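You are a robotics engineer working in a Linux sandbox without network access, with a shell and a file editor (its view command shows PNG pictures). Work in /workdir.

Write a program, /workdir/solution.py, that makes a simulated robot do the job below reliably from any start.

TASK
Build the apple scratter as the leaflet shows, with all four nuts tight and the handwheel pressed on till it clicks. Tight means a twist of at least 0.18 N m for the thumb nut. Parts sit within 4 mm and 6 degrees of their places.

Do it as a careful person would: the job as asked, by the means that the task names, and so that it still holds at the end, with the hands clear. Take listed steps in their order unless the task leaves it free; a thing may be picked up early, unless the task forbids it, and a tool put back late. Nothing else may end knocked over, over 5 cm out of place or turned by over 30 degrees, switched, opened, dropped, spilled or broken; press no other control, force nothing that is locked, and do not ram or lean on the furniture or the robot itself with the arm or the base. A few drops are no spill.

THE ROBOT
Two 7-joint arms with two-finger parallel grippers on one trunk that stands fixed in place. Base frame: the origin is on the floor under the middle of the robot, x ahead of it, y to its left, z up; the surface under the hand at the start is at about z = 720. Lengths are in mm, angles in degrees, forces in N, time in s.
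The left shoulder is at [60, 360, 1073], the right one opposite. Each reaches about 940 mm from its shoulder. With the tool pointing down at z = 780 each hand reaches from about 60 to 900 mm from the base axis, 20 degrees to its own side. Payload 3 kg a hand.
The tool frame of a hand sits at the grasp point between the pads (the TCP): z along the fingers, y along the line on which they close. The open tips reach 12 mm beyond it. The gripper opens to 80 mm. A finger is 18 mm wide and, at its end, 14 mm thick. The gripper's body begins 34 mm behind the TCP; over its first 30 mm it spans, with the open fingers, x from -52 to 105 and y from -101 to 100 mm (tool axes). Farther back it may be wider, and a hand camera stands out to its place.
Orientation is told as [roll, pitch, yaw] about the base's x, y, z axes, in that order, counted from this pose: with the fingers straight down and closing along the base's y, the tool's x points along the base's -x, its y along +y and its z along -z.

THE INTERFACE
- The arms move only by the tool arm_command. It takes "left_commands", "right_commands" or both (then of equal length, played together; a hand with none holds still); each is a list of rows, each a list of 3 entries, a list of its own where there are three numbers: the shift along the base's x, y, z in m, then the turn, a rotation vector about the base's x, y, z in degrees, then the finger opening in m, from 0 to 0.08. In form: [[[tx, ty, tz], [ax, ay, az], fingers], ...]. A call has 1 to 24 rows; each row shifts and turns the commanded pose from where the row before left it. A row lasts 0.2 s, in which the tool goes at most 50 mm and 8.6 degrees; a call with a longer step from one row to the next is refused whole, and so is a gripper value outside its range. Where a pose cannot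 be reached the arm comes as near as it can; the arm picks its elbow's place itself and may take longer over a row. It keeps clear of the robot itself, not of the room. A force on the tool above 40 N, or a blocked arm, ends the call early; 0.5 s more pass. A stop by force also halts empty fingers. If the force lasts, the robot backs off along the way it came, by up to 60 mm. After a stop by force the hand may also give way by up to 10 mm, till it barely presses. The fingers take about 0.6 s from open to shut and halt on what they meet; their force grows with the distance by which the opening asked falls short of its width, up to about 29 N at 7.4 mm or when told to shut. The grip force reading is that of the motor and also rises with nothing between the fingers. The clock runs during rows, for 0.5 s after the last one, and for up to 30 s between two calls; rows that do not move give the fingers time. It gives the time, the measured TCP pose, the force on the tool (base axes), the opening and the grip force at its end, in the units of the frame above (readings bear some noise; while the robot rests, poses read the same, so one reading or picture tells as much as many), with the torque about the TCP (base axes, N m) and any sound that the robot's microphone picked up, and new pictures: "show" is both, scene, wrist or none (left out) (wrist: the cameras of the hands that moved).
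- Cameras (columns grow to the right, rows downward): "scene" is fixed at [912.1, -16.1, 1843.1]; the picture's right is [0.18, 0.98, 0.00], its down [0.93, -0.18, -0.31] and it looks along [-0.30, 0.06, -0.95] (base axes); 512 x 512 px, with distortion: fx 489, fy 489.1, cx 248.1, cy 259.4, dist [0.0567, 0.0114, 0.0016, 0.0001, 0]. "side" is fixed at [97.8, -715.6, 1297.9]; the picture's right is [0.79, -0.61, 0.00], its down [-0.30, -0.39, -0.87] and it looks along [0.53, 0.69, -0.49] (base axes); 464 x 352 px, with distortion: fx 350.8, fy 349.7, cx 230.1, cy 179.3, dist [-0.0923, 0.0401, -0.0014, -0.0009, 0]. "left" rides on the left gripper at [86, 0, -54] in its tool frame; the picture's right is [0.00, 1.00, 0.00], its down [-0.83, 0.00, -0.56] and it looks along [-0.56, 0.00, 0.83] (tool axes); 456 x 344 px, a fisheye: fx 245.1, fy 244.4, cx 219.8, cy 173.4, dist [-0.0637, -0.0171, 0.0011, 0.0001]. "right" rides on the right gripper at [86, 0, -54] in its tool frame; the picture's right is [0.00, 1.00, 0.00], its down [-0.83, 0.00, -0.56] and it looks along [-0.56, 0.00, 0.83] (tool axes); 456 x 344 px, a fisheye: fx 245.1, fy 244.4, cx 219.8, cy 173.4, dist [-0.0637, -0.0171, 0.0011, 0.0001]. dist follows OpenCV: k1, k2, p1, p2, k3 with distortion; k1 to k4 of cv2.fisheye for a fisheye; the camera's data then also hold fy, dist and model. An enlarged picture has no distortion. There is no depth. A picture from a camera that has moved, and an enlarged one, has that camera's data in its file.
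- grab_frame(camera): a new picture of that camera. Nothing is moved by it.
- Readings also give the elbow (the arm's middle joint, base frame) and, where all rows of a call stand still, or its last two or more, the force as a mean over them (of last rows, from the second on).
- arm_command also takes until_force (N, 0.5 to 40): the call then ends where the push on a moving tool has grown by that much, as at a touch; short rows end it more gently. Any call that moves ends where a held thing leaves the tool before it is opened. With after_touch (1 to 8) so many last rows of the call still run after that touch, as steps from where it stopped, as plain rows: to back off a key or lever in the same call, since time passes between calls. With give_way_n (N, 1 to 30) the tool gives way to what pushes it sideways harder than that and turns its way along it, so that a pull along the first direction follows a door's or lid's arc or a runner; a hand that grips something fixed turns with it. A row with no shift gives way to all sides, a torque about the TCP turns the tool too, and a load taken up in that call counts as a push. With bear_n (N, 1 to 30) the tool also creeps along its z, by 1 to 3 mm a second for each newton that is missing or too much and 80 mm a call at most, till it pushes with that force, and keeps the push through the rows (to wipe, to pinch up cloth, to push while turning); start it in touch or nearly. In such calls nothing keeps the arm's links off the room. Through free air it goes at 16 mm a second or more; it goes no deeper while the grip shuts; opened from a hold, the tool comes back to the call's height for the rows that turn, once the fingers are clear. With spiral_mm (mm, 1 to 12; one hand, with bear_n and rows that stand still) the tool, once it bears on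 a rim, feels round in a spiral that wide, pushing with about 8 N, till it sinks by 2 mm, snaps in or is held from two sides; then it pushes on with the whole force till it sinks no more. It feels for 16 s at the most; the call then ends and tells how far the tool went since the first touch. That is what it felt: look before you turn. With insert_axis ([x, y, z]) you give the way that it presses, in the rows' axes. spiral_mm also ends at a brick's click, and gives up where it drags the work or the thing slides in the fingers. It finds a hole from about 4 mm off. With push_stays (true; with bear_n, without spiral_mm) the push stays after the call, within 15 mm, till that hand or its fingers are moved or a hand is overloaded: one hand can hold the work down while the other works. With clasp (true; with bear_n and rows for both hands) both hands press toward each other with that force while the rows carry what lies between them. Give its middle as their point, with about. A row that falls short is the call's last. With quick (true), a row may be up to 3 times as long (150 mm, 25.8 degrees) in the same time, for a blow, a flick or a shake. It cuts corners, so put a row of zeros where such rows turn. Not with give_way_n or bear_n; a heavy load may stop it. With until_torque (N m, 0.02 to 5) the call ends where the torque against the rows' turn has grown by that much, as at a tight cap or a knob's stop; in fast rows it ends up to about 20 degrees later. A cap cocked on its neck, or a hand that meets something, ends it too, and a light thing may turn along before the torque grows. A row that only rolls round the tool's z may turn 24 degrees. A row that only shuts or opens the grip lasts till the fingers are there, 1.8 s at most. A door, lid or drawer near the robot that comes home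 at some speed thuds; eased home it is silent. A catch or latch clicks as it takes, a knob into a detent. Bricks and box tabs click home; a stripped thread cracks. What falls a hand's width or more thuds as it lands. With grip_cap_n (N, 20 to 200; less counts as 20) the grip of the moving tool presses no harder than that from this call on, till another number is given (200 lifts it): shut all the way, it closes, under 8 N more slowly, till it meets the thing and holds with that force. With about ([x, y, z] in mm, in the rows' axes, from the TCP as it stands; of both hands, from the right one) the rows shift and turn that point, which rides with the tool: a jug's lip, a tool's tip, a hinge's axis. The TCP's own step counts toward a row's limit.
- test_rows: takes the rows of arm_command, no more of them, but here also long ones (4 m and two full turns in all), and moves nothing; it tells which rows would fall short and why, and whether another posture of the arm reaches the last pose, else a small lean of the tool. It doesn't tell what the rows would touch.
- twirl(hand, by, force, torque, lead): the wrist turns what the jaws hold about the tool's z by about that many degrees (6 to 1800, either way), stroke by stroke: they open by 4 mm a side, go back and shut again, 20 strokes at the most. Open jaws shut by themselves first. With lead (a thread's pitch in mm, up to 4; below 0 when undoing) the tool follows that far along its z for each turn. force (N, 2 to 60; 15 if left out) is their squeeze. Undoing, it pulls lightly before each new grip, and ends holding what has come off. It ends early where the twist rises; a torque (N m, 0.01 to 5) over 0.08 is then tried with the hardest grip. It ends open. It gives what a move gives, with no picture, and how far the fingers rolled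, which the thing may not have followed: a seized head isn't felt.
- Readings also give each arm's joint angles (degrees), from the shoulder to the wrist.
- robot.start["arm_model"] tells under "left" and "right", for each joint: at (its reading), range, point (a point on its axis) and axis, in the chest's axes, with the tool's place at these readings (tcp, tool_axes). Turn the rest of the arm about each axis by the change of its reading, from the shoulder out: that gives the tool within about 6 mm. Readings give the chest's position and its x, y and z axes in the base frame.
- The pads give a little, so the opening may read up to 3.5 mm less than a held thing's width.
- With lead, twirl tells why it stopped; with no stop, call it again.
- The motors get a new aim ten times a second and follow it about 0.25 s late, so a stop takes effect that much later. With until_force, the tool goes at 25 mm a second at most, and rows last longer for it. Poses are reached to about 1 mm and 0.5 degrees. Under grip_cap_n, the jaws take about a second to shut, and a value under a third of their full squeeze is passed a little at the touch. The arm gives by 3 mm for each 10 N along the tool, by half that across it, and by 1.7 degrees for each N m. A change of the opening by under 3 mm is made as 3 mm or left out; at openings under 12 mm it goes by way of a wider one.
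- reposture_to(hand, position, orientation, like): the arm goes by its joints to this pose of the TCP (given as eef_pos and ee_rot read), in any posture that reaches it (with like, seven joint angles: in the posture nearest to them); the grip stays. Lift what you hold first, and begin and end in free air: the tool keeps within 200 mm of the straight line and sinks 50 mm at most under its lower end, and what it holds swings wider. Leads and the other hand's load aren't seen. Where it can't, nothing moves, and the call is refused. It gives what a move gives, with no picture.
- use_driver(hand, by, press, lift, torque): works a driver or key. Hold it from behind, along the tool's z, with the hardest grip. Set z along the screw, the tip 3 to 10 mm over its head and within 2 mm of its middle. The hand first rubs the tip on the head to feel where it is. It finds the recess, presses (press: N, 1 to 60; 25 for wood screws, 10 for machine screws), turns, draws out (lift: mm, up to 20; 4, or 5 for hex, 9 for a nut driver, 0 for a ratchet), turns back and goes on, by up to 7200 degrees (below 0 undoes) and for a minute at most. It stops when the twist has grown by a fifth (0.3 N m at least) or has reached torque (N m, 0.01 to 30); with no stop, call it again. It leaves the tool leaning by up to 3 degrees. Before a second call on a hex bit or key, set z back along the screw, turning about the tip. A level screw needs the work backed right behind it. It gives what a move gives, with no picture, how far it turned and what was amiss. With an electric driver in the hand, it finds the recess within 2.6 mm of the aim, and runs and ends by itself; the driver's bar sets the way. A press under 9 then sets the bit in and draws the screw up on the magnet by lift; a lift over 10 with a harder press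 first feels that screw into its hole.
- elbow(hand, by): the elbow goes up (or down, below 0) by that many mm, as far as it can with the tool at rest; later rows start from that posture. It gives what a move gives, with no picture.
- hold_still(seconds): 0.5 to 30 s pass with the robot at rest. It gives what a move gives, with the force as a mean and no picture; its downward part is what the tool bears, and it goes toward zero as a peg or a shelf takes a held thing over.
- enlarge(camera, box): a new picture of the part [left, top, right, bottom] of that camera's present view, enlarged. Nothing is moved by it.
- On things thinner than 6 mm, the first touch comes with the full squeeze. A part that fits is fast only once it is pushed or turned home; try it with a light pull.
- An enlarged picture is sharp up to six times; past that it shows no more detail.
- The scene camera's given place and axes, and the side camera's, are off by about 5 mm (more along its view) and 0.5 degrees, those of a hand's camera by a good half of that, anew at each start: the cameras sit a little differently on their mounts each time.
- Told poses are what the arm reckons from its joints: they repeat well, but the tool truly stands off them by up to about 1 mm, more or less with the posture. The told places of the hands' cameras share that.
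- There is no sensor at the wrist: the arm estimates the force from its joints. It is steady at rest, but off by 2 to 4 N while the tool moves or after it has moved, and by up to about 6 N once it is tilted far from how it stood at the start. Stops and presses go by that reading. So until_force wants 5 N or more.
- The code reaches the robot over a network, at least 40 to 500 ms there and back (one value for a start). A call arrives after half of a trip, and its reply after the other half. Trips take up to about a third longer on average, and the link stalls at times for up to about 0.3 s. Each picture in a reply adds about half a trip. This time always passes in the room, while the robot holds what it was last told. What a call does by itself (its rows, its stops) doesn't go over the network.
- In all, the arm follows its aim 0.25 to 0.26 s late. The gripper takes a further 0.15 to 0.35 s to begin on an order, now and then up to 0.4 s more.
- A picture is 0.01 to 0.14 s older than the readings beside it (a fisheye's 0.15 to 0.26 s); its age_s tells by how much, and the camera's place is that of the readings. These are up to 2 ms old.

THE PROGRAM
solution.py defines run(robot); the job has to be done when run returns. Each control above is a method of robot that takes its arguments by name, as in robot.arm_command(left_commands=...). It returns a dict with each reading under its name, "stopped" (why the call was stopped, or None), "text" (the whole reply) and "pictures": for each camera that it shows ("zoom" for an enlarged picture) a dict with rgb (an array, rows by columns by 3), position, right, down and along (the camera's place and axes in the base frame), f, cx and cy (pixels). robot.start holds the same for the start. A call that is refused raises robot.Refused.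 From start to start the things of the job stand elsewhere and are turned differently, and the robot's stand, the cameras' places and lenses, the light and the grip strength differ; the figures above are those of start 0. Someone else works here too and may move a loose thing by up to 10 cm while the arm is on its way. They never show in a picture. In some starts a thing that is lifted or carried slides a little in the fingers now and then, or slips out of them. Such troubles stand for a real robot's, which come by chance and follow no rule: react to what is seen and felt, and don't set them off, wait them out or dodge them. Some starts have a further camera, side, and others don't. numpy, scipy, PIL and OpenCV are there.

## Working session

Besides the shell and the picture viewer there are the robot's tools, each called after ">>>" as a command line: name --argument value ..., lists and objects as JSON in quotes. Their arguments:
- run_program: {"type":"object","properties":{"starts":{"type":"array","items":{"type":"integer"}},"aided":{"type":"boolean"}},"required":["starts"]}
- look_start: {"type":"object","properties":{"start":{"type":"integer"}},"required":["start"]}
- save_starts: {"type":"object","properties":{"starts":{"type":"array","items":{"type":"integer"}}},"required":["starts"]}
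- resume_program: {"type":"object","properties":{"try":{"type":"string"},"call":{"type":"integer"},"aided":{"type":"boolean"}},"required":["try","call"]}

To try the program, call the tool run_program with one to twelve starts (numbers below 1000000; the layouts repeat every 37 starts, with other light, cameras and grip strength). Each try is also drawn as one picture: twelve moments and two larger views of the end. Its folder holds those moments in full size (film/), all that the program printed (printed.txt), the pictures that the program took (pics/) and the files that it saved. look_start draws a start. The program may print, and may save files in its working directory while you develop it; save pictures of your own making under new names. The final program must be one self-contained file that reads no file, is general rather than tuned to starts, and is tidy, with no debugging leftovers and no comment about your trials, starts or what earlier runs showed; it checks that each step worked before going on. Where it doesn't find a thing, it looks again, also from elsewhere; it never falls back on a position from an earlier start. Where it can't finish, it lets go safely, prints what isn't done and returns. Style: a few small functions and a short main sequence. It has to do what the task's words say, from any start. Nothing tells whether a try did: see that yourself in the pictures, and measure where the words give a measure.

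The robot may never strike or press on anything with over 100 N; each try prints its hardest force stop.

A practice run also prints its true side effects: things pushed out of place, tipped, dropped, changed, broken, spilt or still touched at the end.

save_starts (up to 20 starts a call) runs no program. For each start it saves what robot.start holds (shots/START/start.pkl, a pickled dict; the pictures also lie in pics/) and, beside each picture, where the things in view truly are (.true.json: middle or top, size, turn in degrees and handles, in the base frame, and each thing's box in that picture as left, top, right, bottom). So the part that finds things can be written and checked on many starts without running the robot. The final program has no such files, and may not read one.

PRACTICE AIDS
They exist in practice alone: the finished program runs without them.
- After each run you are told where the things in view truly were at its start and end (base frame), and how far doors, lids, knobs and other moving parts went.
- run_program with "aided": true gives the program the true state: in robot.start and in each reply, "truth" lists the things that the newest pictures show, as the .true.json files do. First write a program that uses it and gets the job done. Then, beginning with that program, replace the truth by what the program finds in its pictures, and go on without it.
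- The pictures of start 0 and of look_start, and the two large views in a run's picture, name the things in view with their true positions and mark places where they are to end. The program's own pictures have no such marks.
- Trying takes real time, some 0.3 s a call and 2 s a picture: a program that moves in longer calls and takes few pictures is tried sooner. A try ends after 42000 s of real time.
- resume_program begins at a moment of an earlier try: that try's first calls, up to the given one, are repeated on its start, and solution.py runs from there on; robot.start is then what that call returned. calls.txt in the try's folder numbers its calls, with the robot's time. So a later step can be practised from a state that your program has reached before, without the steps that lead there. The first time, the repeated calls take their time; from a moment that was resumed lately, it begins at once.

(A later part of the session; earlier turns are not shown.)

```bash
cd /workdir; cat dev/g_plan.py
```

```text
# ---------------------------------------------------------------- planning

# The leaflet's steps, and the parts' places on the base, whose name plate is at -y.
STEPS = ('dish', 'cheek', 'cheek', 'bush', 'bush', 'board', 'board', 'drum', 'rail', 'rail', 'hopper',
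         'nut', 'nut', 'nut', 'nut', 'wheel')
SEATS = dict(dish=[pose(z=15)], cheek=[pose(60, 0, 20), pose(-60, 0, 20, yaw=180)],
             bush=[pose(x, 0, 94) for x in (60, -60)], board=[pose(0, y, 60) for y in (38, -38)], drum=[pose(z=113)],
             rail=[pose(x, 0, 120) for x in (60, -60)], hopper=[pose(z=142)],
             nut=[pose(x, y, 150, yaw=-90 * np.sign(y)) for x, y in RODS], wheel=[pose(89.5, 0, 113, pitch=90)])
SYMMETRIES = dict(dish=HALF_TURNS, cheek=[pose()], bush=HALF_TURNS, board=HALF_TURNS, rail=HALF_TURNS, nut=ALL_ROUND,
                  drum=[pose(roll=roll) for roll in (0, 10, -10, 20, -20)], hopper=HALF_TURNS, wheel=[pose()])
SEAT_TURNS = {**SYMMETRIES, 'nut': [pose(yaw=yaw) for yaw in range(-30, 31, 15)], 'wheel': ALL_ROUND}

Move = collections.namedtuple('Move', 'score arm part hold tool goal seat', defaults=[None] * 4)


class Hold(collections.namedtuple('Hold', 'place yaw narrow width lean aside cant extra creep rest turn',
                                  defaults=(0, 0, 0, 0, 0, np.eye(4), 0))):
    """A way to hold a part that lies in the pose rest.

    A lean turns the tool about the fingers' line; above zero it raises the camera. The hand may be aside and canted
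    when it shuts, since the fingers then draw the part to their middle. It creeps along its x before it shuts, and
    turns the part about the fingers' line before it lays it down.
    """

    def pose(self):
        lean, (x, y, z) = np.radians(self.lean), self.place
        if self.cant:
            z = max(z, 13.5 + (self.opening / 2 + 14) * np.radians(abs(self.cant)))
        over = pose(x, y, z + 12 * np.cos(lean) + 9 * abs(np.sin(lean)) - 12, yaw=self.yaw)
        return inv(self.rest) @ over @ pose(np.clip(0.3 * self.lean, -6, 6), pitch=self.lean) @ DOWN

    def grasp(self):
        return self.pose @ pose(y=self.aside, roll=self.cant)

    @property
    def opening(self):
        return min(80, self.narrow + 2 * abs(self.aside))

    @property
    def cost(self):
        return self.extra + abs(self.lean) / 40 + abs(self.aside) / 48 + abs(self.cant) / 16

    def varied(self, yaw, lean, aside, cant):
        most = 4.5 if self.aside else 9
        return self._replace(yaw=self.yaw + yaw, lean=np.clip(self.lean + lean, -28, 48),
                             aside=np.clip(self.aside + aside, -24, 24) * bool(self.aside),
                             cant=np.clip(self.cant + cant, -most, most))


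def holds(places, yaws, opening, width, leans=(0,), slacks=((0, 0),), **more):
    return [Hold(place, yaw, opening, width, lean, *slack, **more)
            for place, yaw, lean, slack in itertools.product(places, yaws, leans, slacks)]


def righting(kind, angles, place, opening, width):
    """Holds that tip a small lying part most of the way over, and holds that only move it to where that can be done."""
    rest = lying(kind, *angles)
    turn = min(75, tilt(rest) - 15)
    return ([Hold(place, yaw, opening, width, lean, extra=-3, rest=rest, turn=turn) for yaw, lean in ((0, -27), (180, 48))]
            + holds([place], [0, 180], opening, width, (0, 20, -20, 35), extra=10, rest=rest))


def upending(kind, angles, place, opening, width, leans=(0,), creep=0):
    """Holds that stand a long lying part on either of its ends; the place is told in the part's own axes."""
    rests = [pose(yaw=yaw) @ lying(kind, *angles) for yaw in (0, 180)]
    return [Hold((-place[0], carry(rest, (0, 0, place[1]))[1], place[2]), 0, opening, width, lean, creep=creep, rest=rest,
                 turn=90) for rest in rests for lean in leans]


# Holds by which a part can go into the scratter, and further ones by which it can be moved on the table.
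FITTING = dict(dish=holds([(-41.2, -22, 25)], [90], 24, 3) + holds([(-41.2, 22, 25)], [-90], 24, 3)
               + holds([(0, -61.2, 25)], [0, 180], 24, 3, extra=0.5),
               cheek=holds([(0, -23, 88)], [90], 30, 20) + holds([(0, 23, 88)], [-90], 30, 20),
               bush=holds([(0, 0, 23)], [90], 38, 26),
               board=holds([(0, 0, 70)], [0], 22, 8) + holds([(25, 0, 70)], [180], 22, 8, extra=5),
               drum=holds([(103, 0, 0)], [0], 30, 9.8, creep=5.3),
               rail=holds([(0, -56, 15)], [90], 32, 20) + holds([(0, -56, 15)], [-90], 32, 20, extra=1),
               hopper=holds([(0, 0, 50)], [0], 80, 77.5), nut=holds([(0, 0, 22)], [0], 38, 26.4),
               wheel=holds([(0, 0, 24)], [0, 20, -20, 40, -40], 40, 26))
LEANS = (0, 10, -10, 20, -20, 30, 40)
CANTS, ASIDES = [(0, 0), (0, 8), (0, -8)], list(itertools.product((24, -24), (0, 4, -4)))
FETCHING = dict(dish=holds([(-41.2, y, 25) for y in (-22, 0, 22)], [90, -90], 24, 3, LEANS[:5])
                + holds([(0, -61.2, 25)], [0, 180], 24, 3, LEANS[:5]),
                cheek=holds([(0, -23, 88), (0, 23, 88)], [90, -90], 30, 20, LEANS[:5])
                + upending('cheek', (-90, -90), (0, 39.25, 19), 80, 78.5)
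                + upending('cheek', (-90, 90), (0, 39.25, 19), 80, 78.5),
                bush=holds([(0, 0, 23)], [90], 38, 26, LEANS, CANTS) + holds([(0, 0, 19)], [90], 38, 26, LEANS, ASIDES, extra=1)
                + holds([(0, 0, 23)], [0], 44, 32, LEANS, CANTS, extra=1)
                + righting('bush', (0, -90), (-1, 0, 19), 44, 32) + righting('bush', (90, 0, -90), (-1, 0, 22), 38, 26)
                + righting('bush', (180, 0, -90), (0, 0, 17), 38, 26),
                board=upending('board', (90, 0), (60.5, 29.5, 14), 72, 59, creep=-4),
                drum=holds([(x, 0, 5) for x in (0, 25, -25)], [0, 180], 72, 56, LEANS, extra=2),
                rail=[hold for y, extra in ((0, 0), (-45, 0.5), (-64, 1.5))
                      for hold in holds([(0, y, 15)], [90, -90], 32, 20, LEANS, CANTS + ASIDES, extra=extra)]
                + [hold for y in (50, 30, 72) for hold in upending('rail', (-90, -90), (y, 11, 15), 34, 22, (0, -20))],
                hopper=FITTING['hopper'] + holds([(0, -35, 50)], [0, 180], 24, 5.2, LEANS[:5], extra=2),
                nut=holds([(0, 0, 21)], [0], 38, 26.4, LEANS, CANTS) + holds([(0, 0, 25)], [0], 38, 26.4, LEANS, CANTS, extra=1)
                + holds([(0, 0, 18)], [0], 38, 26.4, LEANS, ASIDES, extra=1)
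                + righting('nut', (0, -90), (-4, 0, 15.5), 38, 26.4) + righting('nut', (0, -67), (-4, 0, 16.5), 38, 26.4)
                + righting('nut', (0, 180), (0, 0, 15.5), 38, 26.4),
                wheel=holds([(0, 0, 24)], range(0, 360, 20), 40, 26, LEANS))
ENOUGH, AMPLE = 2.0, 12.0
SPOTS = np.array(list(itertools.product(range(340, 740, 20), range(-520, 521, 20))), float)


def cloud(parts):
    return np.vstack([carry(part.pose, part.shape.skin) for part in parts])


def from_line(points, a, b):
    share = np.clip((points - a) @ (b - a) / ((b - a) @ (b - a) + 1e-9), 0, 1)
    return np.linalg.norm(points - a - share[:, None] * (b - a), axis=1)


def approach(tool):
    """The direction from which the hand comes to a part: from above, but a level hand from behind."""
    return EZ if tool[2, 2] < -0.5 else unit(-tool[:3, 2] * [1, 1, 0])


def freedom(arm, tool, posture=None):
    """How far the arm is from the end of its reach, of its joints' ranges and from the other arm, scaled as a clearance."""
    wrist, _, _, (*_, swivel, bend, twist) = posture or arm.posture(tool)
    behind = wrist + 75 * approach(tool)
    spans = [np.linalg.norm(point - arm.shoulder) for point in (wrist, behind)]
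    apart = np.linalg.norm(behind[:2] - arm.shoulder[:2] * (1, -1))
    return min((719 - spans[0]) / 2, (min(spans) - 222) / 3, (135 - abs(swivel)) / 3, (2 * abs(bend) + 45 - abs(swivel)) / 3,
               3.5 + abs(bend) / 8, (119 - twist) / 2, (twist + 209) / 2, (arm.side * tool[1, 3] + 260) / 6,
               (apart - 290) / 3, AMPLE)


def limbs(tool, posture):
    """The ends and the radius of the flange, the wrist and the forearm."""
    knuckle = posture.wrist + 80 * posture.inward
    return (*carry(tool, [(0, 0, -150), (0, 0, -245)]), 48), (posture.wrist, knuckle, 60), (knuckle, posture.elbow, 50)


def room(arm, tool, opening, points, wanted=-np.inf):
    """The least clearance of hand and wrist from the points and the table, at the tool's pose and on the way there."""
    posture, way = arm.posture(tool), approach(tool)
    *tips, body = (carry(tool @ at, shape.corners)[:, 2].min() - TABLE for shape, at in gripper(opening))
    least = min(freedom(arm, tool, posture), body - 4, AMPLE * min(tips))
    if least < max(wanted, 0):
        return least if least >= 0 else least - AMPLE
    for (a, b, radius), back in itertools.product(limbs(tool, posture), (0,) if way[2] else (0, 75)):
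        low = min(a[2], b[2])
        gaps = from_line(points[points[:, 2] > low - radius - AMPLE] - back * way, a, b)
        least = min(least, gaps.min(initial=low - TABLE) - radius)
    points = points[np.abs(points - tool[:3, 3]).max(1) < 240]
    for back in (0, 20, 45, 80) if least >= wanted else ():
        local = carry(inv(tool), points - back * way)
        local = local[((local > [-70, -115, -150]) & (local < [125, 115, 25])).all(1)]
        for shape, at in gripper(opening) if len(local) else ():
            clearance = shape.distance(carry(inv(at), local)).min()
            least = min(least, clearance if clearance > 0 else clearance - AMPLE / 2)
    return least


def roomiest(arm, grasp, opening, where, turns, points, wanted=-np.inf):
    """The score and the pose of the turn that leaves most room; of equals, the one with the easiest posture."""
    best = -np.inf, where
    for turn in turns:
        tool = where @ turn @ grasp
        near = np.linalg.norm(tool[:3, 3] - 207 * tool[:3, 2] - arm.shoulder) < 812 and tool[2, 2] < 0.3
        if near or best[0] == wanted == -np.inf:
            way = approach(tool)
            strain = abs(arm.posture(tool).joints[6] + 20) / 600 + tilt(turn) / 10 + (1 - way[2]) * (1 - tool[2, 0]) * 3
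            strain += 4 * sum(np.abs(as_step(inv(tool) @ failed)).max() < 8 for failed in arm.failed)
            score = room(arm, tool, opening, points, max(wanted, best[0]) + strain) - strain
            best = max(best, (score, where @ turn), key=lambda option: option[0])
    return best


class Bench:
    """What stands where: the base, the (kind, pose on the base) built onto it, the loose parts and the fixtures."""

    def __init__(self, base, built=(), loose=(), fixed=()):
        self.base, self.built, self.loose, self.fixed = base, list(built), list(loose), list(fixed)
        self.thread = None  # how far the last nut has yet to go, till it is tight
        self.mishap, self.in_vain = base[:2, 3], []

    def doubt(self, place):
        """A lost part is less likely far from the last mishap, and where it was looked for in vain."""
        misses = sum(np.linalg.norm(place - other) < 25 for other in self.in_vain)
        return min(0.25, np.linalg.norm(place - self.mishap) / 1200) + 0.2 * misses

    def copy(self):
        return Bench(self.base, self.built, self.loose, self.fixed)

    def things(self, but=None):
        built = [Part(kind, self.base @ at) for kind, at in [('base', np.eye(4))] + self.built]
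        return built + self.fixed + [part for part in self.loose if part is not but]

    def bodies(self, but=None):
        return [part.body for part in self.things(but)]

    def around(self):
        """The bodies that may hide the scratter."""
        return [part.body for part in self.fixed + self.loose]

    def scratter(self, spread=(2, 2, 0.7, 0.05, 0.05, 1)):
        return Item([(SHAPES[kind], at) for kind, at in [('base', np.eye(4))] + self.built], self.base, spread)

    def stand(self, where):
        self.base = pose(*where[:2, 3], np.clip(where[2, 3], TABLE - 1.5, TABLE + 1.5), yaw=heading(where))

    def free_seats(self, kind):
        taken = [at[:3, 3] for other, at in self.built if other == kind]
        return [seat for seat in SEATS[kind] if not any(np.linalg.norm(seat[:3, 3] - t) < 20 for t in taken)]

    def missing(self):
        """The kinds of the parts that are still to be fitted and whose place is not known."""
        wanted = collections.Counter(STEPS[len(self.built):])
        return list((wanted - collections.Counter(part.kind for part in self.loose)).elements())

    def way(self, kind):
        """The direction from which such a part goes into its seat."""
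        return self.base[:3, 0] if kind == 'wheel' else EZ


def by_score(move):
    return move.score


def take(arm, part, hold, points, wanted=-np.inf, turns=None):
    """The best way to take the part up by this hold, as a move without a goal."""
    turns = turns or SYMMETRIES[part.kind]
    score, turned = roomiest(arm, hold.grasp, hold.opening, part.pose, turns, points, wanted + hold.cost)
    if score - hold.cost > wanted:
        own = carry(inv(hold.grasp), part.shape.skin)
        if min(shape.distance(carry(inv(at), own)).min() for shape, at in gripper(hold.opening)) < -1.5:
            score = -np.inf
    return Move(score - hold.cost, arm, part, hold, turned @ hold.grasp)


def put(move, where, turns, points):
    """The score and the pose of the best way to leave the part of the move there."""
    return roomiest(move.arm, move.hold.pose, min(80, move.hold.width + 12), where, turns, points)


def best_fitting(arms, bench, parts):
    """The move with most room that takes one of the parts to a free seat; of equals, the shortest."""
    best, rank = None, -np.inf
    for part in parts:
        points = cloud(bench.things(but=part))
        moves = [take(arm, part, hold, points) for arm in arms for hold in FITTING[part.kind]]
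        for move, seat in itertools.product(sorted(moves, key=by_score, reverse=True), bench.free_seats(part.kind)):
            if best is None or move.score + 0.1 * (move.score + AMPLE) > rank:
                score, goal = put(move, bench.base @ seat, SEAT_TURNS[part.kind], points)
                worth = min(score, move.score) + 0.1 * (score + move.score) - np.linalg.norm((goal - part.pose)[:2, 3]) / 200
                if best is None or worth > rank:
                    best, rank = move._replace(score=min(score, move.score), goal=goal, seat=inv(bench.base) @ goal), worth
    return best


def eased(move, points):
    """The move with its hold varied at random, as far as that gains room."""
    turn = inv(move.part.pose) @ move.tool @ inv(move.hold.grasp)
    sizes = np.array([10 * (move.part.kind == 'nut'), 6, 8, 3])
    for step in np.random.default_rng(0).normal(size=(200, 4)) * np.geomspace(sizes + 1e-6, sizes / 10 + 1e-6, 200):
        move = max(move, take(move.arm, move.part, move.hold.varied(*step), points, move.score, [turn]), key=by_score)
    return move


def best_fetching(arms, bench, part):
    """The way with most room to take the part up by any hold."""
    points, best = cloud(bench.things(but=part)), {}
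    level = max(hold.rest[2, :3] @ part.pose[2, :3] for hold in FETCHING[part.kind])
    for hold, arm in itertools.product(sorted(FETCHING[part.kind], key=lambda hold: hold.cost), arms):
        top = max([move.score for move in best.values()], default=-np.inf)
        if top < AMPLE - 2 - hold.cost and hold.rest[2, :3] @ part.pose[2, :3] > max(0.4, level - 0.05):
            family = arm, bool(hold.aside), hold.lean < 0
            known = best.get(family, Move(-2 * AMPLE, None, part))
            best[family] = max(known, take(arm, part, hold, points, top if top > ENOUGH else known.score), key=by_score)
    moves = sorted(best.values(), key=by_score, reverse=True) + [Move(-np.inf, None, part)]
    if moves[0].score < ENOUGH and part.kind in ('nut', 'bush', 'rail') and tilt(part.pose) < 45:
        moves += [eased(move, points) for move in moves[:4] if move.arm]
    return max(moves, key=by_score)


def free_spots(bench, part, lay):
    """Poses on the table for the part, laid like that; those well clear of everything and near the scratter first."""
    tree, low = cKDTree(cloud(bench.things(but=part))[:, :2]), carry(lay, part.shape.skin)[:, :2]
    footprint = low[np.unique((low / 20).round(), axis=0, return_index=True)[1]]
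    yaws = np.arange(0, 360, 45)
    prints = np.array([SPOTS[:, None] + footprint @ pose(yaw=-yaw)[:2, :2] for yaw in yaws])
    gaps = tree.query(prints)[0].min(2)
    worth = np.minimum(gaps, 100) - 0.1 * np.linalg.norm(SPOTS - bench.base[:2, 3], axis=1)
    worth[(gaps < 25) | (prints[..., 0].min(2) < 315) | (np.abs(prints[..., 1]).max(2) > 560)] = -np.inf
    while worth.max() > -np.inf:
        turn, spot = np.unravel_index(worth.argmax(), worth.shape)
        yield pose(*SPOTS[spot], TABLE, yaw=yaws[turn]) @ lay
        worth[turn, np.linalg.norm(SPOTS - SPOTS[spot], axis=1) < 70] = -np.inf


def prospect(arms, bench, part):
    """How much room there is for what has to be done next with the part."""
    score = best_fitting(arms, bench, [part]).score + 3
    return score if score > 0 or tilt(part.pose) < 45 else best_fetching(arms, bench, part).score - ENOUGH


def laid_out(arms, bench, move, later):
    """How well the part can be laid down where it is easy to go on with, and the move with that goal."""
    part, hold, then = move.part, move.hold, later.copy()
    then.loose.remove(part)
    points, best = cloud(bench.things(but=part)), (-np.inf, move)
    for spot in itertools.islice(free_spots(bench, part, lowered(part.shape, pose(pitch=hold.turn) @ hold.rest)), 240):
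        score, goal = put(move, spot, [np.eye(4)], points)
        if score > max(best[0] + 0.3, 0):
            score = min(score, prospect(arms, then, Part(part.kind, settled(part.shape, goal))))
            best = max(best, (score, move._replace(goal=goal)), key=lambda option: option[0])
        if best[0] > AMPLE / 2:
            break
    return best


def touches(part):
    """Low places on the part's top on which the shut fingertips can press."""
    corners = carry(part.pose, part.shape.corners)
    lines = [np.arange(low, high, 3) for low, high in zip(corners.min(0), corners.max(0))]
    grid = np.stack(np.meshgrid(*lines, indexing='ij'), -1)
    inside = np.array([part.shape.distance(carry(inv(part.pose), plane.reshape(-1, 3))) < 0 for plane in grid])
    tops = np.float32((inside.reshape(grid.shape[:3]) * lines[2]).max(2)) + 1.5
    firm = (tops > TABLE) & (tops < TABLE + 35) & (cv2.dilate(tops, np.ones((9, 9))) < tops + 10)
    depth = cv2.distanceTransform(np.pad(np.uint8(firm), 1), cv2.DIST_L2, 3)[1:-1, 1:-1]
    points = np.dstack([grid[:, :, 0, :2], tops])[firm][np.argsort(-depth[firm])]
    return thinned(points, np.clip(0.35 * part.shape.size, 8, 40))


def clear_shifts(arms, bench, part):
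    """Shifts that take the part clear of its neighbours and of the table's edge, and within easy reach; best first."""
    points, footprint = cloud(bench.things(but=part)), thinned(cloud([part]), 6)[:, :2]
    tree, tall = cKDTree(points[:, :2]), cKDTree(points[points[:, 2] > TABLE + 45, :2])

    def plight(shift):
        x, y = footprint.mean(0) + shift[:2]
        reach = min(np.linalg.norm((x, y) - arm.shoulder[:2]) for arm in arms)
        crowding = 45 - tree.query(footprint + shift[:2])[0].min(), (130 - tall.query((x, y))[0]) / 2
        return np.clip([*crowding, reach - 770, 390 - x, abs(y) - 500], 0, None).sum()

    def scraping(shift):
        return sum((8 - tree.query(footprint + share * shift[:2])[0]).clip(0).mean() for share in np.linspace(0, 1, 9))

    shifts = [length * turn[:3, 0] for length in (45, 75, 110, 155, 200) for turn in ALL_ROUND]
    shifts = [shift for shift in shifts if plight(shift) < plight(0 * EZ) - 10 and scraping(shift) <= 0.7 * scraping(0 * EZ)]
    return sorted(shifts, key=lambda shift: plight(shift) + 5 * scraping(shift) + np.linalg.norm(shift) / 8)


def best_drag(arms, bench, part):
    """A move without a hold: the fingertips press on the part and draw it over the table."""
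    shifts = clear_shifts(arms, bench, part)[:10]
    points, own, moves = cloud(bench.things(but=part)), cloud([part]), []
    for place, lean, arm in itertools.product(touches(part) if shifts else (), (0, 15, 30, 42), arms):
        tips = pose(pitch=lean) @ DOWN @ pose(9 * bool(lean), 0, -12)
        score, at = roomiest(arm, tips, 0, pose(*place), ALL_ROUND, np.vstack([points, own[own[:, 2] > place[2] + 14]]), 0)
        moves.append(Move(score, arm, part, None, at @ tips))
    best = Move(-np.inf, None, part)
    for rank, shift in enumerate(shifts):
        for move in sorted(moves, key=by_score, reverse=True)[:40]:
            ahead, aside = carry(pose(yaw=-angle(EX, shift, EZ)), move.tool[:3, 3] - own.mean(0))[:2]
            score = min(move.score, 6, *(room(move.arm, pose(*k * shift) @ move.tool, 0, points) for k in (0.35, 0.7, 1)))
            score -= (abs(aside) + max(0, -ahead)) / 25 + rank / 4 + (1 + move.tool[2, 2]) * 4
            best = max(best, move._replace(score=score, goal=pose(*shift) @ part.pose), key=by_score)
    return best


def awkward(arms, bench):
    """The moves that will lack room in their turn, each with the bench of that time."""
    bench = bench.copy()
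    for kind in STEPS[len(bench.built):]:
        move = best_fitting(arms, bench, [part for part in bench.loose if part.kind == kind])
        if move:
            if move.score < ENOUGH:
                yield move, bench.copy()
            bench.loose.remove(move.part)
            bench.built.append((kind, move.seat))


def way_out(arms, bench, kind):
    """Frees a part that no hold gets at: lays a neighbour aside, or else drags the part itself."""
    parts = [part for part in bench.loose if part.kind == kind]
    for part, other in itertools.product(parts, bench.loose):
        if other is not part and np.linalg.norm((other.pose - part.pose)[:2, 3]) < 120 + part.shape.size + other.shape.size:
            cleared = Bench(bench.base, bench.built, [loose for loose in bench.loose if loose is not other], bench.fixed)
            move = best_fetching(arms, bench, other)
            if move.score > 0 and any(best(arms, cleared, part).score > 0 for best in (best_fetching, best_drag)):
                barred = Bench(bench.base, bench.built, bench.loose, bench.fixed + [Part(other.kind, other.pose)])
                score, move = laid_out(arms, barred, move, bench)
                if score > 0:
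                    return move
    for part in parts:
        move = best_drag(arms, bench, part)
        if move.score > -AMPLE / 2:
            return move
    raise Trouble(f'no way to take a {kind} to its place')


def next_move(arms, bench):
    """Lays out or draws in a part that lies awkwardly, if this is a good time for it; else fits the leaflet's next part."""
    fetches = [(best_fetching(arms, bench, direct.part), direct, later) for direct, later in awkward(arms, bench)]
    for move, direct, later in sorted(fetches, key=lambda entry: -entry[0].score):
        if move.score < ENOUGH and move.score < best_fetching(arms, later, move.part).score - 0.5 > -AMPLE / 2:
            continue
        if move.score < 0.5 and move.part.shape.size > 30:
            drag = best_drag(arms, bench, move.part)
            if max(move.score, drag.score, 0) < min(ENOUGH, best_drag(arms, later, move.part).score - 0.5):
                continue
            if drag.score > max(move.score, direct.score, 0):
                return drag
        if move.score > max(direct.score, -AMPLE / 2):
            score, move = laid_out(arms, bench, move, later)
            if score > max(direct.score + 3, 0):
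                return move
    kind = STEPS[len(bench.built)]
    move = best_fitting(arms, bench, [part for part in bench.loose if part.kind == kind])
    return move if move and move.score > -AMPLE / 2 else way_out(arms, bench, kind)
```

```bash
cd /workdir; cat dev/h_look.py
```

```text
# ---------------------------------------------------------------- looking round

TOPS = dict(cheek=120, rail=142, hopper=150)


def withdraw(arm, height=1010):
    """Backs the hand out the way it came, then lifts it above everything."""
    if arm.way[2] < 1:
        arm.go(pose(*70 * arm.way) @ arm.tool, pace=15)
    arm.way = EZ
    if arm.tool[2, 3] < height:
        arm.must_go(arm.over(arm.tool, height), within=25, pace=30, rest=0)


def park(arm):
    """Takes the hand out of the way; by its joints, where the arm is too cramped to go straight."""
    if arm.off(arm.parking) > 10:
        try:
            withdraw(arm)
            arm.opening = 80
            arm.must_go(arm.parking, within=10, pace=48)
        except Trouble:
            arm.swing(arm.parking)
        arm.straighten()


def alone(arms, arm):
    """Gets the other arm out of this one's way."""
    park(arms[arms[0] is arm])
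    withdraw(arm, 0)
    return arm


def views_from(arm, stations):
    withdraw(arm)
    arm.opening, views = 80, []
    for station in stations:
        arm.must_go(arm.over(station @ DOWN, 0), within=40, pace=48, rest=3)
        views.append(arm.look())
        arm.straighten()
    return views


def tour(arms, attempt):
    """Pictures of the whole bench; each attempt looks from other places."""
    yaw, ahead = ((0, 0), (-150, 20), (-70, 50), (70, 50))[attempt % 4]
    return [view for arm in arms for view in views_from(alone(arms, arm), [
        pose(x + ahead, arm.side * y, 1080, yaw=arm.side * yaw) for x, y in ((360, 430), (640, 430), (640, 110), (360, 110))])]


def calibrate(arms, base):
    """Both cameras look down on the base from four sides, which tells how they sit on their mounts."""
    views = [view for arm in arms[::-1] for view in views_from(alone(arms, arm), [
        pose(*base[:2, 3], 1010, yaw=arm.side * yaw) for yaw in (80, 0, -80, -160)])]
    item = single('base', base, (3, 3, 0, 0, 0, 3))
    refine(views, [item], (), [arm.mount_error for arm in arms], rounds=(5, 4, 3, 2, 1.5, 1, 0.7))
    return item.where, views


def by_name_plate(arm, base):
    """The base's pose, turned so that the bright name plate lies at -y."""
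    for turned in sorted((base, base @ pose(yaw=180)), key=lambda where: abs(carry(where, (0, -190, 0))[0] - 470)):
        views_from(arm, [turned @ pose(0, -190, 290, yaw=90)])
        view = arm.look(carry(turned, [(-82, -105, 0), (82, -105, 20)]))
        middle, ends = (view.sample(carry(turned, np.stack(np.meshgrid(x, -105, np.arange(7, 16)), -1)[0]))[..., 1].mean()
                        for x in (np.arange(-36, 37), np.r_[-78:-52, 53:79]))
        if middle + 6 > 1.3 * (ends + 6):
            return turned
        if middle + 6 < 1.15 * (ends + 6):
            return turned @ pose(yaw=180)
    raise Trouble('the name plate was not made out')


def add_loose(bench, part):
    """Notes a part, and the stand that it is in."""
    bench.loose.append(part)
    in_stand = part.kind in STANDS and abs(part.pose[2, 3] - TABLE - LOOKS[part.kind].rest[2, 3]) < 3 and tilt(part.pose) < 3
    if in_stand and not any(other.kind == STANDS[part.kind] and np.linalg.norm((other.pose - part.pose)[:3, 3]) < 15
                            for other in bench.fixed):
        bench.fixed.append(Part(STANDS[part.kind], part.pose))


def first_survey(arms):
    for attempt in range(4):
        views = tour(arms, attempt)
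        for base in find('base', 1, views, []):
            where, close = calibrate(arms, base.pose)
            bench = Bench(by_name_plate(arms[0], where))
            bench.fixed = find('leaflet', 1, views + close, bench.things())
            for kind in LOOKS:
                for part in find(kind, STEPS.count(kind), views + close, bench.things()) if kind in STEPS else ():
                    add_loose(bench, part)
            if bench.missing():
                survey(arms, bench, attempt + 1)
            return bench
    raise Trouble('the base was not found')


def guesses(bench, kind, views):
    """Where such a part may be: in its seat, or where the colours suggest it in any rest; best first."""
    over = (np.abs(carry(inv(bench.base), on_bench(BENCH, 0))[..., :2]) < (85, 108)).all(-1)
    stands = relief(cloud([part for part in bench.things() if part.kind in ('base', *STANDS.values())]), 24, 0) > 0
    supports = {0: table_top(views), 20: stands}
    supports.update({TOPS[other]: over for other, _ in bench.built if other in TOPS})
    upright = LOOKS[kind]
    found = [Guess(0.4, bench.base @ seat @ inv(upright.rest), upright._replace(turns=[0]))
             for seat in bench.free_seats(kind) if kind == STEPS[len(bench.built)] != 'wheel']
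    for look, (top, region) in itertools.product(all_looks(kind), supports.items()):
        found += itertools.islice(candidates(kind, look, views, bench.things(), top, region), 1 if top else 6)
    return sorted(found, key=lambda guess: bench.doubt(guess.place[:2, 3]) - guess.score)


def close_views(arms, kind, place):
    """Enlarged pictures of the place from three sides."""
    arm, size = alone(arms, arms[int(place[1] < 0)]), SHAPES[kind].size + 15
    box, views = place + list(itertools.product((-size, size), (-size, size), (0, size))), []
    for yaw in (70, -40, -150):
        wide, = views_from(arm, [pose(*place[:2], 1010, yaw=arm.side * yaw) @ pose(x=-80)])
        views.append(arm.look(box))
        views[-1].shares = colour_shares(views[-1], wide)
    return views


def judged(views, kind, item, others):
    """The fit with its match taken in each view apart, as the views disagree a little, and cut where the colour is wrong."""
    apart, shares = [single(kind, item.where, (2, 2, 0.3, 0, 0, 0)) for _ in views], [[0]]
    for view, copy in zip(views, apart):
        search([view], copy, others, np.array([3, 3, 0, 0, 0, 0]))
        refine([view], [copy], others)
        skin = carry(copy.where, SHAPES[kind].skin)
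        seen = view.clear(skin + unit(view.pose[:3, 3] - skin), others + copy.bodies)
        shares.append(view.sample(skin[None], view.shares[LOOKS[kind].colour])[0][seen])
    item.match = sum(copy.match * copy.seen for copy in apart) / max(0.6, sum(copy.seen for copy in apart))
    item.match *= min(1, np.concatenate(shares).mean() / 0.4)
    return item


def best_fit(bench, kind, guesses, views):
    """The fit that lies best on the edges: in one of the part's rests, unless another way of lying is clearly better."""
    others, middle = bench.bodies(), carry(guesses[0].place @ guesses[0].look.rest, SHAPES[kind].centre)
    items = [judged(views, kind, fit_turned(views, kind, guess, others, 8 * (guess.place[2, 3] > TABLE)), others)
             for guess in guesses]
    best = max(item.match for item in items)
    for item in fit_tumbled(views, kind, middle, others) if best < 0.72 else ():
        if judged(views, kind, item, others).match > max(best, SURE) + 0.07:
            items.append(item)
    return max(items, key=lambda item: item.match)


def note(bench, part):
    """Takes a part that was found for built if it sits in its seat, else for loose."""
    for seat, turn in itertools.product(bench.free_seats(part.kind), SYMMETRIES[part.kind]):
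        step = as_step(inv(bench.base @ seat) @ part.pose @ turn)
        nut = part.kind == 'nut'
        if part.kind == STEPS[len(bench.built)] and (np.abs(step) < (3, 3, 8.5 if nut else 3, 4, 4, 8 if nut else 4)).all():
            bench.built.append((part.kind, seat))
            bench.thread = max(0, step[2] - 1) if nut else None
            return
    add_loose(bench, part)


def recover(arms, bench, kind, views):
    """Looks closely at the likeliest places of a missing part, till it is made out."""
    left = guesses(bench, kind, views)
    for _ in range(3 if left else 0):
        place = left[0].place[:3, 3]
        near = [np.linalg.norm(guess.place[:2, 3] - place[:2]) < 15 + 0.6 * SHAPES[kind].size for guess in left]
        item = best_fit(bench, kind, list(itertools.compress(left, near)), close_views(arms, kind, place))
        left = [guess for guess, used in zip(left, near) if not used]
        part = Part(kind, nearest_rest(kind, item.where))
        if item.match > SURE and not any(overlap(part, other) for other in bench.things()):
            bench.in_vain.clear()
            return note(bench, part)
        bench.in_vain.append(place[:2])
        if not left:
            return


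def survey(arms, bench, attempt):
    """Looks the bench over anew, and from elsewhere too while something is missing."""
    views = []
    for more in range(2):
        views += tour(arms, attempt + more)
        scratter = bench.scratter(FLAT)
        search(views, scratter, [], np.array([12, 12, 0, 0, 0, 4]), 1.5)
        refine(views, [scratter], rounds=(2, 1))
        bench.stand(scratter.pose)
        for kind in bench.missing():
            recover(arms, bench, kind, views)
        if not bench.missing():
            return
```

```bash
cd /workdir; cat dev/i_act.py
```

```text
# ---------------------------------------------------------------- taking and placing parts

# How far from its seat a part first meets the scratter.
ENTRY = dict(dish=5, cheek=141, bush=26, board=60, drum=36, rail=41, hopper=19, nut=11, wheel=20.5)
THREAD_TOP, PITCH = 7.3, 1.25


class Load:
    """A part in the fingers: its pose in the tool's frame, the gap that it leaves, and where it came from."""

    def __init__(self, kind, grip, gap, home):
        self.kind, self.shape, self.grip, self.gap, self.home = kind, SHAPES[kind], grip, gap, home


def sight(arm, part, others):
    """Measures from close by where the part lies. Small parts look much alike in all rests, so they must match well."""
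    view, size = arm.look(carry(part.pose, part.shape.corners)), part.shape.size
    turns = part.kind != 'nut' or abs(part.pose[2, 2]) < 0.9
    item = single(part.kind, part.pose, (3, 3, 0.3, 0, 0, 3 * turns))
    search([view], item, others, np.array([6, 6, 0, 0, 0, min(12, 300 / size) * turns]))
    item.guess = item.pose
    refine([view], [item], others)
    if item.match < (0.65 if size < 30 and tilt(part.pose) < 1 else SURE):
        raise Trouble(f'the {part.kind} is not where it was')
    part.pose = item.where


def check_grip(arm):
    if arm.opening or abs(arm.read('finger_gap') - arm.load.gap) > min(3.5, arm.load.gap / 2):
        kind, arm.load = arm.load.kind, None
        raise Trouble(f'the {kind} is not in the fingers')


def feel(arm, others):
    """Measures how the load lies in the fingers; tells by how much it has slid."""
    check_grip(arm)
    load, tool = arm.load, arm.tool
    view = arm.look(carry(tool @ load.grip, load.shape.corners))
    best = None
    for ranges, grain in (((0, 0, 0, 0, 0, 0), 1), ((7, 0, 5, 0, 9, 0), 1), ((14, 0, 12, 0, 24, 0), 2)):
        item = Item([(load.shape, load.grip)], tool, (2, 1, 2, 0.5, 3, 0.7))
        search([view], item, others, np.array(ranges), grain)
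        item.guess = item.pose
        refine([view], [item], others, rounds=(2, 1, 0.5))
        if best is None or item.match > best.match + 0.02 * grain ** 2:
            best = item
    if best.match < SURE:
        raise Trouble(f'the {load.kind} has turned in the fingers')
    load.grip = inv(tool) @ best.pose @ load.grip
    return np.abs(as_step(inv(tool) @ best.pose)).max()


def back_off(arm, distance, **options):
    arm.must_go(pose(*distance * arm.way) @ arm.tool, **options)


def descend(arm, tool):
    """Comes to the pose, feeling for anything in the way; tells whether it got there."""
    before = pose(*22 * arm.way) @ tool
    for _ in range(2):
        if not arm.go(before, until_force=8):
            arm.settle(before, 0.5)
            if not arm.go(tool, pace=4, rest=2, until_force=7) or arm.off(tool) < 2.5:
                return True
        back_off(arm, 8)
    return False


def reach_for(bench, move, opening):
    """Brings the hand before the part and looks at it; tells the tool's pose at the part as it lies now."""
    arm, part = move.arm, move.part
    grasp, arm.opening = inv(part.pose) @ move.tool, opening
    arm.failed.append(move.tool)
    travel(arm, bench, pose(*70 * approach(move.tool)) @ move.tool)
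    arm.way = approach(move.tool)
    bench.loose.remove(part)
    sight(arm, part, bench.bodies())
    return part.pose @ grasp


def step_back(arm, bench, kind, where):
    """Draws back from a part that was left there, and looks how it lies."""
    arm.way, part = approach(arm.tool), Part(kind, settled(SHAPES[kind], where))
    back_off(arm, 70, pace=20, rest=3)
    arm.way = EZ
    sight(arm, part, bench.bodies())
    bench.loose.append(part)


def drag(bench, move):
    arm, part = move.arm, move.part
    shift = move.goal @ inv(part.pose)
    tool = reach_for(bench, move, 0)
    arm.go(raised(tool, 14), until_force=8)
    if not arm.go(raised(tool, -7), pace=2, until_force=5) or arm.off(tool) > 8:
        raise Trouble(f'the fingertips do not get at the {part.kind}')
    arm.go(shift @ arm.tool, pace=6, bear_n=7)
    where = shift @ part.pose
    step_back(arm, bench, part.kind, raised(where, TABLE - carry(where, part.shape.corners)[:, 2].min()))
    arm.failed.pop()


def pick(bench, move):
    arm, part, hold = move.arm, move.part, move.hold
    tool = reach_for(bench, move, hold.opening)
    if not (arm.reaches(tool) and descend(arm, tool)):
        raise Trouble(f'the hand does not get at the {part.kind}')
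    if hold.creep:
        arm.fingers(hold.width + 4.2)
        arm.go(tool @ pose(x=hold.creep), pace=2, rest=2)
    gap = arm.fingers(0)
    if not hold.width - min(9, 0.7 * hold.width) < gap < hold.width + 3:
        arm.fingers(hold.opening)
        raise Trouble(f'the fingers missed the {part.kind}')
    arm.failed.pop()
    arm.load, arm.way = Load(part.kind, inv(arm.tool) @ tool @ inv(hold.pose), gap, tool @ inv(hold.pose)), EZ
    back_off(arm, 25, pace=8, rest=3)
    feel(arm, bench.bodies())


def release(arm):
    arm.fingers(min(80, arm.load.gap + 13))
    arm.load = None


def lay_down(arm, bench, where):
    """Puts the load on the table, or back into its stand."""
    load = arm.load
    travel(arm, bench, raised(where, 32) @ inv(load.grip))
    feel(arm, bench.bodies())
    arm.settle(raised(where, 22) @ inv(load.grip), 0.6)
    if not arm.go(raised(where, 4) @ inv(load.grip), pace=4, rest=0, until_force=6):
        arm.go(raised(where, -2) @ inv(load.grip), pace=1, until_force=6)
    release(arm)
    step_back(arm, bench, load.kind, where)


def over_seat(arm, bench, seat, height):
    """The tool's pose that holds the load so far out of its seat."""
    return pose(*height * bench.way(arm.load.kind)) @ bench.base @ seat @ inv(arm.load.grip)


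def off_seat(arm, bench, seat):
    return (arm.tool @ arm.load.grip - bench.base @ seat)[:3, 3] @ bench.way(arm.load.kind)


def size_up(arm, bench, held=(), widely=True):
    """Measures where the scratter stands, in one picture with what the hand holds."""
    view, scratter = arm.look(), bench.scratter()
    if widely:
        search([view], scratter, bench.around() + [item.bodies[0] for item in held], np.array([6, 6, 0, 0, 0, 2]), 1.0)
        scratter.guess = scratter.pose
    refine([view], [scratter, *held], bench.around(), rounds=(2, 1, 0.6))
    if scratter.match < SURE:
        raise Trouble('the scratter is not where it was')
    bench.stand(scratter.pose)


def aim(arm, bench, seat, height, widely=False):
    """Holds the load before its seat and measures both."""
    arm.settle(over_seat(arm, bench, seat, height))
    held = Item([(arm.load.shape, arm.load.grip)], arm.tool, (0.7, 0.3, 0.7, 0.1, 1, 0.3))
    size_up(arm, bench, [held], widely)
    arm.load.grip = inv(arm.tool) @ held.pose @ arm.load.grip


def feel_for_rod(arm, bench, seat):
    """Feels round till the nut sinks onto its rod. The scratter may be drawn along, so it is measured anew."""
    arm.send([arm.tool] * 4, bear_n=8, spiral_mm=3)
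    drawn = (arm.tool @ arm.load.grip - bench.base @ seat)[:2, 3]
    if np.linalg.norm(drawn) > 1.5 and off_seat(arm, bench, seat) < THREAD_TOP + 2:
        bench.stand(pose(*drawn) @ bench.base)
        size_up(arm, bench, [Item([(arm.load.shape, arm.load.grip)], arm.tool, np.zeros(6))])


def insert(arm, bench, seat):
    """Takes the load into its seat; where it lands on a rim, tries again a little aside or feels for the hole."""
    kind, others = arm.load.kind, bench.bodies()
    entry, end = ENTRY[kind], dict(nut=THREAD_TOP, wheel=4, drum=1.2).get(kind, 0)
    travel(arm, bench, over_seat(arm, bench, seat, entry + (55 if kind == 'wheel' else 20)))
    arm.way = bench.way(kind)
    feel(arm, others)
    aim(arm, bench, seat, entry + 15, kind != 'hopper')
    for aside in ((0, 0), (0, 0), (0.6, 0), (-0.6, 0), (0, 0.6), (0, -0.6)):
        aim(arm, bench, seat, entry + 5)
        aim(arm, bench, seat, entry + 5)
        target = seat @ pose(*aside)
        arm.settle(over_seat(arm, bench, target, entry + 3))
        stopped = arm.go(over_seat(arm, bench, target, entry - 4), pace=2, rest=2, until_force=6)
        if kind == 'nut' and off_seat(arm, bench, seat) > end + 2:
            feel_for_rod(arm, bench, seat)
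        elif not stopped and feel(arm, others) < 2:
            arm.go(pose(*(end - 3 - off_seat(arm, bench, seat)) * arm.way) @ arm.tool, pace=5, until_force=8)
        feel(arm, others)
        if off_seat(arm, bench, seat) < end + 2:
            return
        back_off(arm, entry + 5 - off_seat(arm, bench, seat), until_force=15)
        feel(arm, others)
    raise Trouble(f'the {kind} does not go in')


def leave(arm):
    """Lets go of the fitted part and draws back."""
    release(arm)
    back_off(arm, 70, pace=15, rest=3)
    arm.way = EZ


def confirm(arm, bench, kind, seat):
    """Looks whether the part sits in its place."""
    scratter, item = bench.scratter(), single(kind, bench.base @ seat, (2, 2, 2, 1, 1, 1))
    refine([arm.look()], [scratter, item], bench.around(), rounds=(2, 1, 0.6))
    step = as_step(inv(scratter.pose @ seat) @ item.where)
    if item.match < 0.7 * SURE or np.linalg.norm(step[:3]) > 3.8 or np.linalg.norm(step[3:]) > 5:
        raise Trouble(f'the {kind} does not sit in its place')


# ---------------------------------------------------------------- nuts and handwheel

def on_nut(bench, seat, height, yaw):
    """The tool's pose on a nut that is so high above its seat; at yaw 0 the camera is on the outer side."""
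    return bench.base @ pose(*seat[:2, 3], seat[2, 3] + height + 23, yaw=yaw - 90 * np.sign(seat[1, 3])) @ DOWN


def window(arm, bench, seat):
    """The yaws from which and to which the hand can turn the nut, clear of the funnel."""
    yaws = [yaw for yaw in range(45, -46, -5) if freedom(arm, on_nut(bench, seat, 0, yaw)) > 1.5]
    return (yaws[0], yaws[-1]) if yaws else (0, 0)


def start_nut(arm, bench, seat):
    """Turns the held nut onto the first thread and lets go of it."""
    now = as_step(inv(on_nut(bench, seat, 0, 0)) @ arm.tool)[5]
    turn = max(0, -window(arm, bench, seat)[1] - now)
    arm.go(arm.tool @ pose(yaw=turn))
    release(arm)
    bench.thread = THREAD_TOP - PITCH * turn / 360


def nut_height(arm, bench, seat, expected):
    """Measures where the scratter stands, and how high the nut stands above its seat."""
    view = arm.look(carry(bench.base @ seat, list(itertools.product((-26, 26), (-26, 26), (-16, 32)))))
    rest = Bench(bench.base, bench.built[:-1]).scratter((1.5, 1.5, 0.5, 0.05, 0.05, 0.3))
    refine([view], [rest], [(SHAPES['nut'], bench.base @ raised(seat, expected))], rounds=(2, 1, 0.5))
    nut = single('nut', rest.pose @ raised(seat, expected), (0.4, 0.4, 2, 0, 0, 0))
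    search([view], nut, rest.bodies, np.array([0.5, 0.5, 4, 0, 0, 0]), 0.5)
    nut.guess = nut.pose
    refine([view], [nut], rest.bodies)
    if nut.match < SURE:
        raise Trouble('the nut is not on its rod')
    bench.stand(rest.pose)
    return (nut.where - rest.pose @ seat)[2, 3]


def strokes(sweep):
    """Rows that grip the nut, turn it, let go, turn back and follow it down."""
    zero, turns = [0, 0, 0], [[0, 0, sweep / 4]] * 4
    return ([[zero, zero, 0]] + [[zero, np.negative(turn).tolist(), 0] for turn in turns] + [[zero, zero, 0.034]]
            + [[zero, turn, 0.034] for turn in turns] + [[[0, 0, -PITCH * sweep / 360e3], zero, 0.034]])


def run_down(arm, bench, seat, first, last):
    """Turns the nut down by quick strokes till it is nearly home."""
    for turn in itertools.count():
        arm.settle(on_nut(bench, seat, bench.thread, first), 1.0)
        if turn % 4 == 0:
            nut_height(arm, bench, seat, bench.thread)
        count = min(2, int((bench.thread - 0.4) / (PITCH * (first - last) / 360)))
        if count < 1:
            return
        arm.link.call('arm_command', **{arm.name + '_commands': strokes(first - last) * count})
        bench.thread -= count * PITCH * (first - last) / 360


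def tighten(arms, bench):
    """Runs the last nut down, twists it tight and looks whether it is home."""
    seat = bench.built[-1][1]
    arm = alone(arms, max(arms, key=lambda arm: np.subtract(*window(arm, bench, seat)) + 35 * (arm.tool[2, 3] < 950)))
    first, last = window(arm, bench, seat)
    arm.opening = 34
    if np.linalg.norm((arm.tool - on_nut(bench, seat, bench.thread, 0))[:3, 3]) > 10:
        travel(arm, bench, on_nut(bench, seat, 40, first))
        arm.must_go(on_nut(bench, seat, bench.thread, first), until_force=8)
    run_down(arm, bench, seat, first, last)
    for _ in range(40):
        reply = arm.link.call('twirl', hand=arm.name, by=min(60, first - last), lead=PITCH, torque=0.3)
        arm.settle(on_nut(bench, seat, 0, first), 1.0)
        if 'torque asked for' in str(reply['stopped']) and nut_height(arm, bench, seat, 0) < 2:
            arm.must_go(raised(arm.tool, 40), pace=15)
            bench.thread = None
            return
    raise Trouble('the nut does not get tight')


def back_up(arm, bench):
    """Sets the open fingertips against the cheek opposite the handwheel."""
    points, way = cloud(bench.things()), -bench.base[:3, 0]
    tools = [bench.base @ pose(-70, 0, 110, pitch=-lean) @ pose(z=12, yaw=yaw) @ DOWN
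             for lean in (60, 50, 70, 40) for yaw in (0, 180)]
    tool = max(tools, key=lambda tool: room(arm, pose(*20 * way) @ tool, 40, points))
    arm.opening = 40
    travel(arm, bench, pose(*50 * way) @ tool)
    arm.way = way
    arm.must_go(pose(*16 * way) @ tool, pace=10, rest=2)
    arm.go(pose(*2 * way) @ tool, pace=2, until_force=5)


def close_in(arms, distance):
    """Moves both hands toward what lies between them; the one that only backs it goes less far."""
    rows = {arm.name + '_commands': arm.rows([pose(*-distance * (1 if arm.load else 0.65) * arm.way) @ arm.tool] * 4)
            for arm in arms}
    return arms[0].link.call('arm_command', **rows)['stopped']


def press_wheel(arms, arm, bench):
    """Presses the wheel on against the other hand, a little harder each time, till it clicks."""
    other, link, depth = arms[arms[0] is arm], arm.link, 0
    link.sounds = ''
    back_up(other, bench)
    while 'snap' not in link.sounds and depth < 40 and abs(np.dot(arm.read('force'), arm.way)) < 36:
        depth += 1.5
        if close_in(arms, 1.5):
            depth = 0
            break
    close_in(arms, -depth - 2)
    withdraw(other)
    if 'snap' not in link.sounds:
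        raise Trouble('the handwheel did not click')
```

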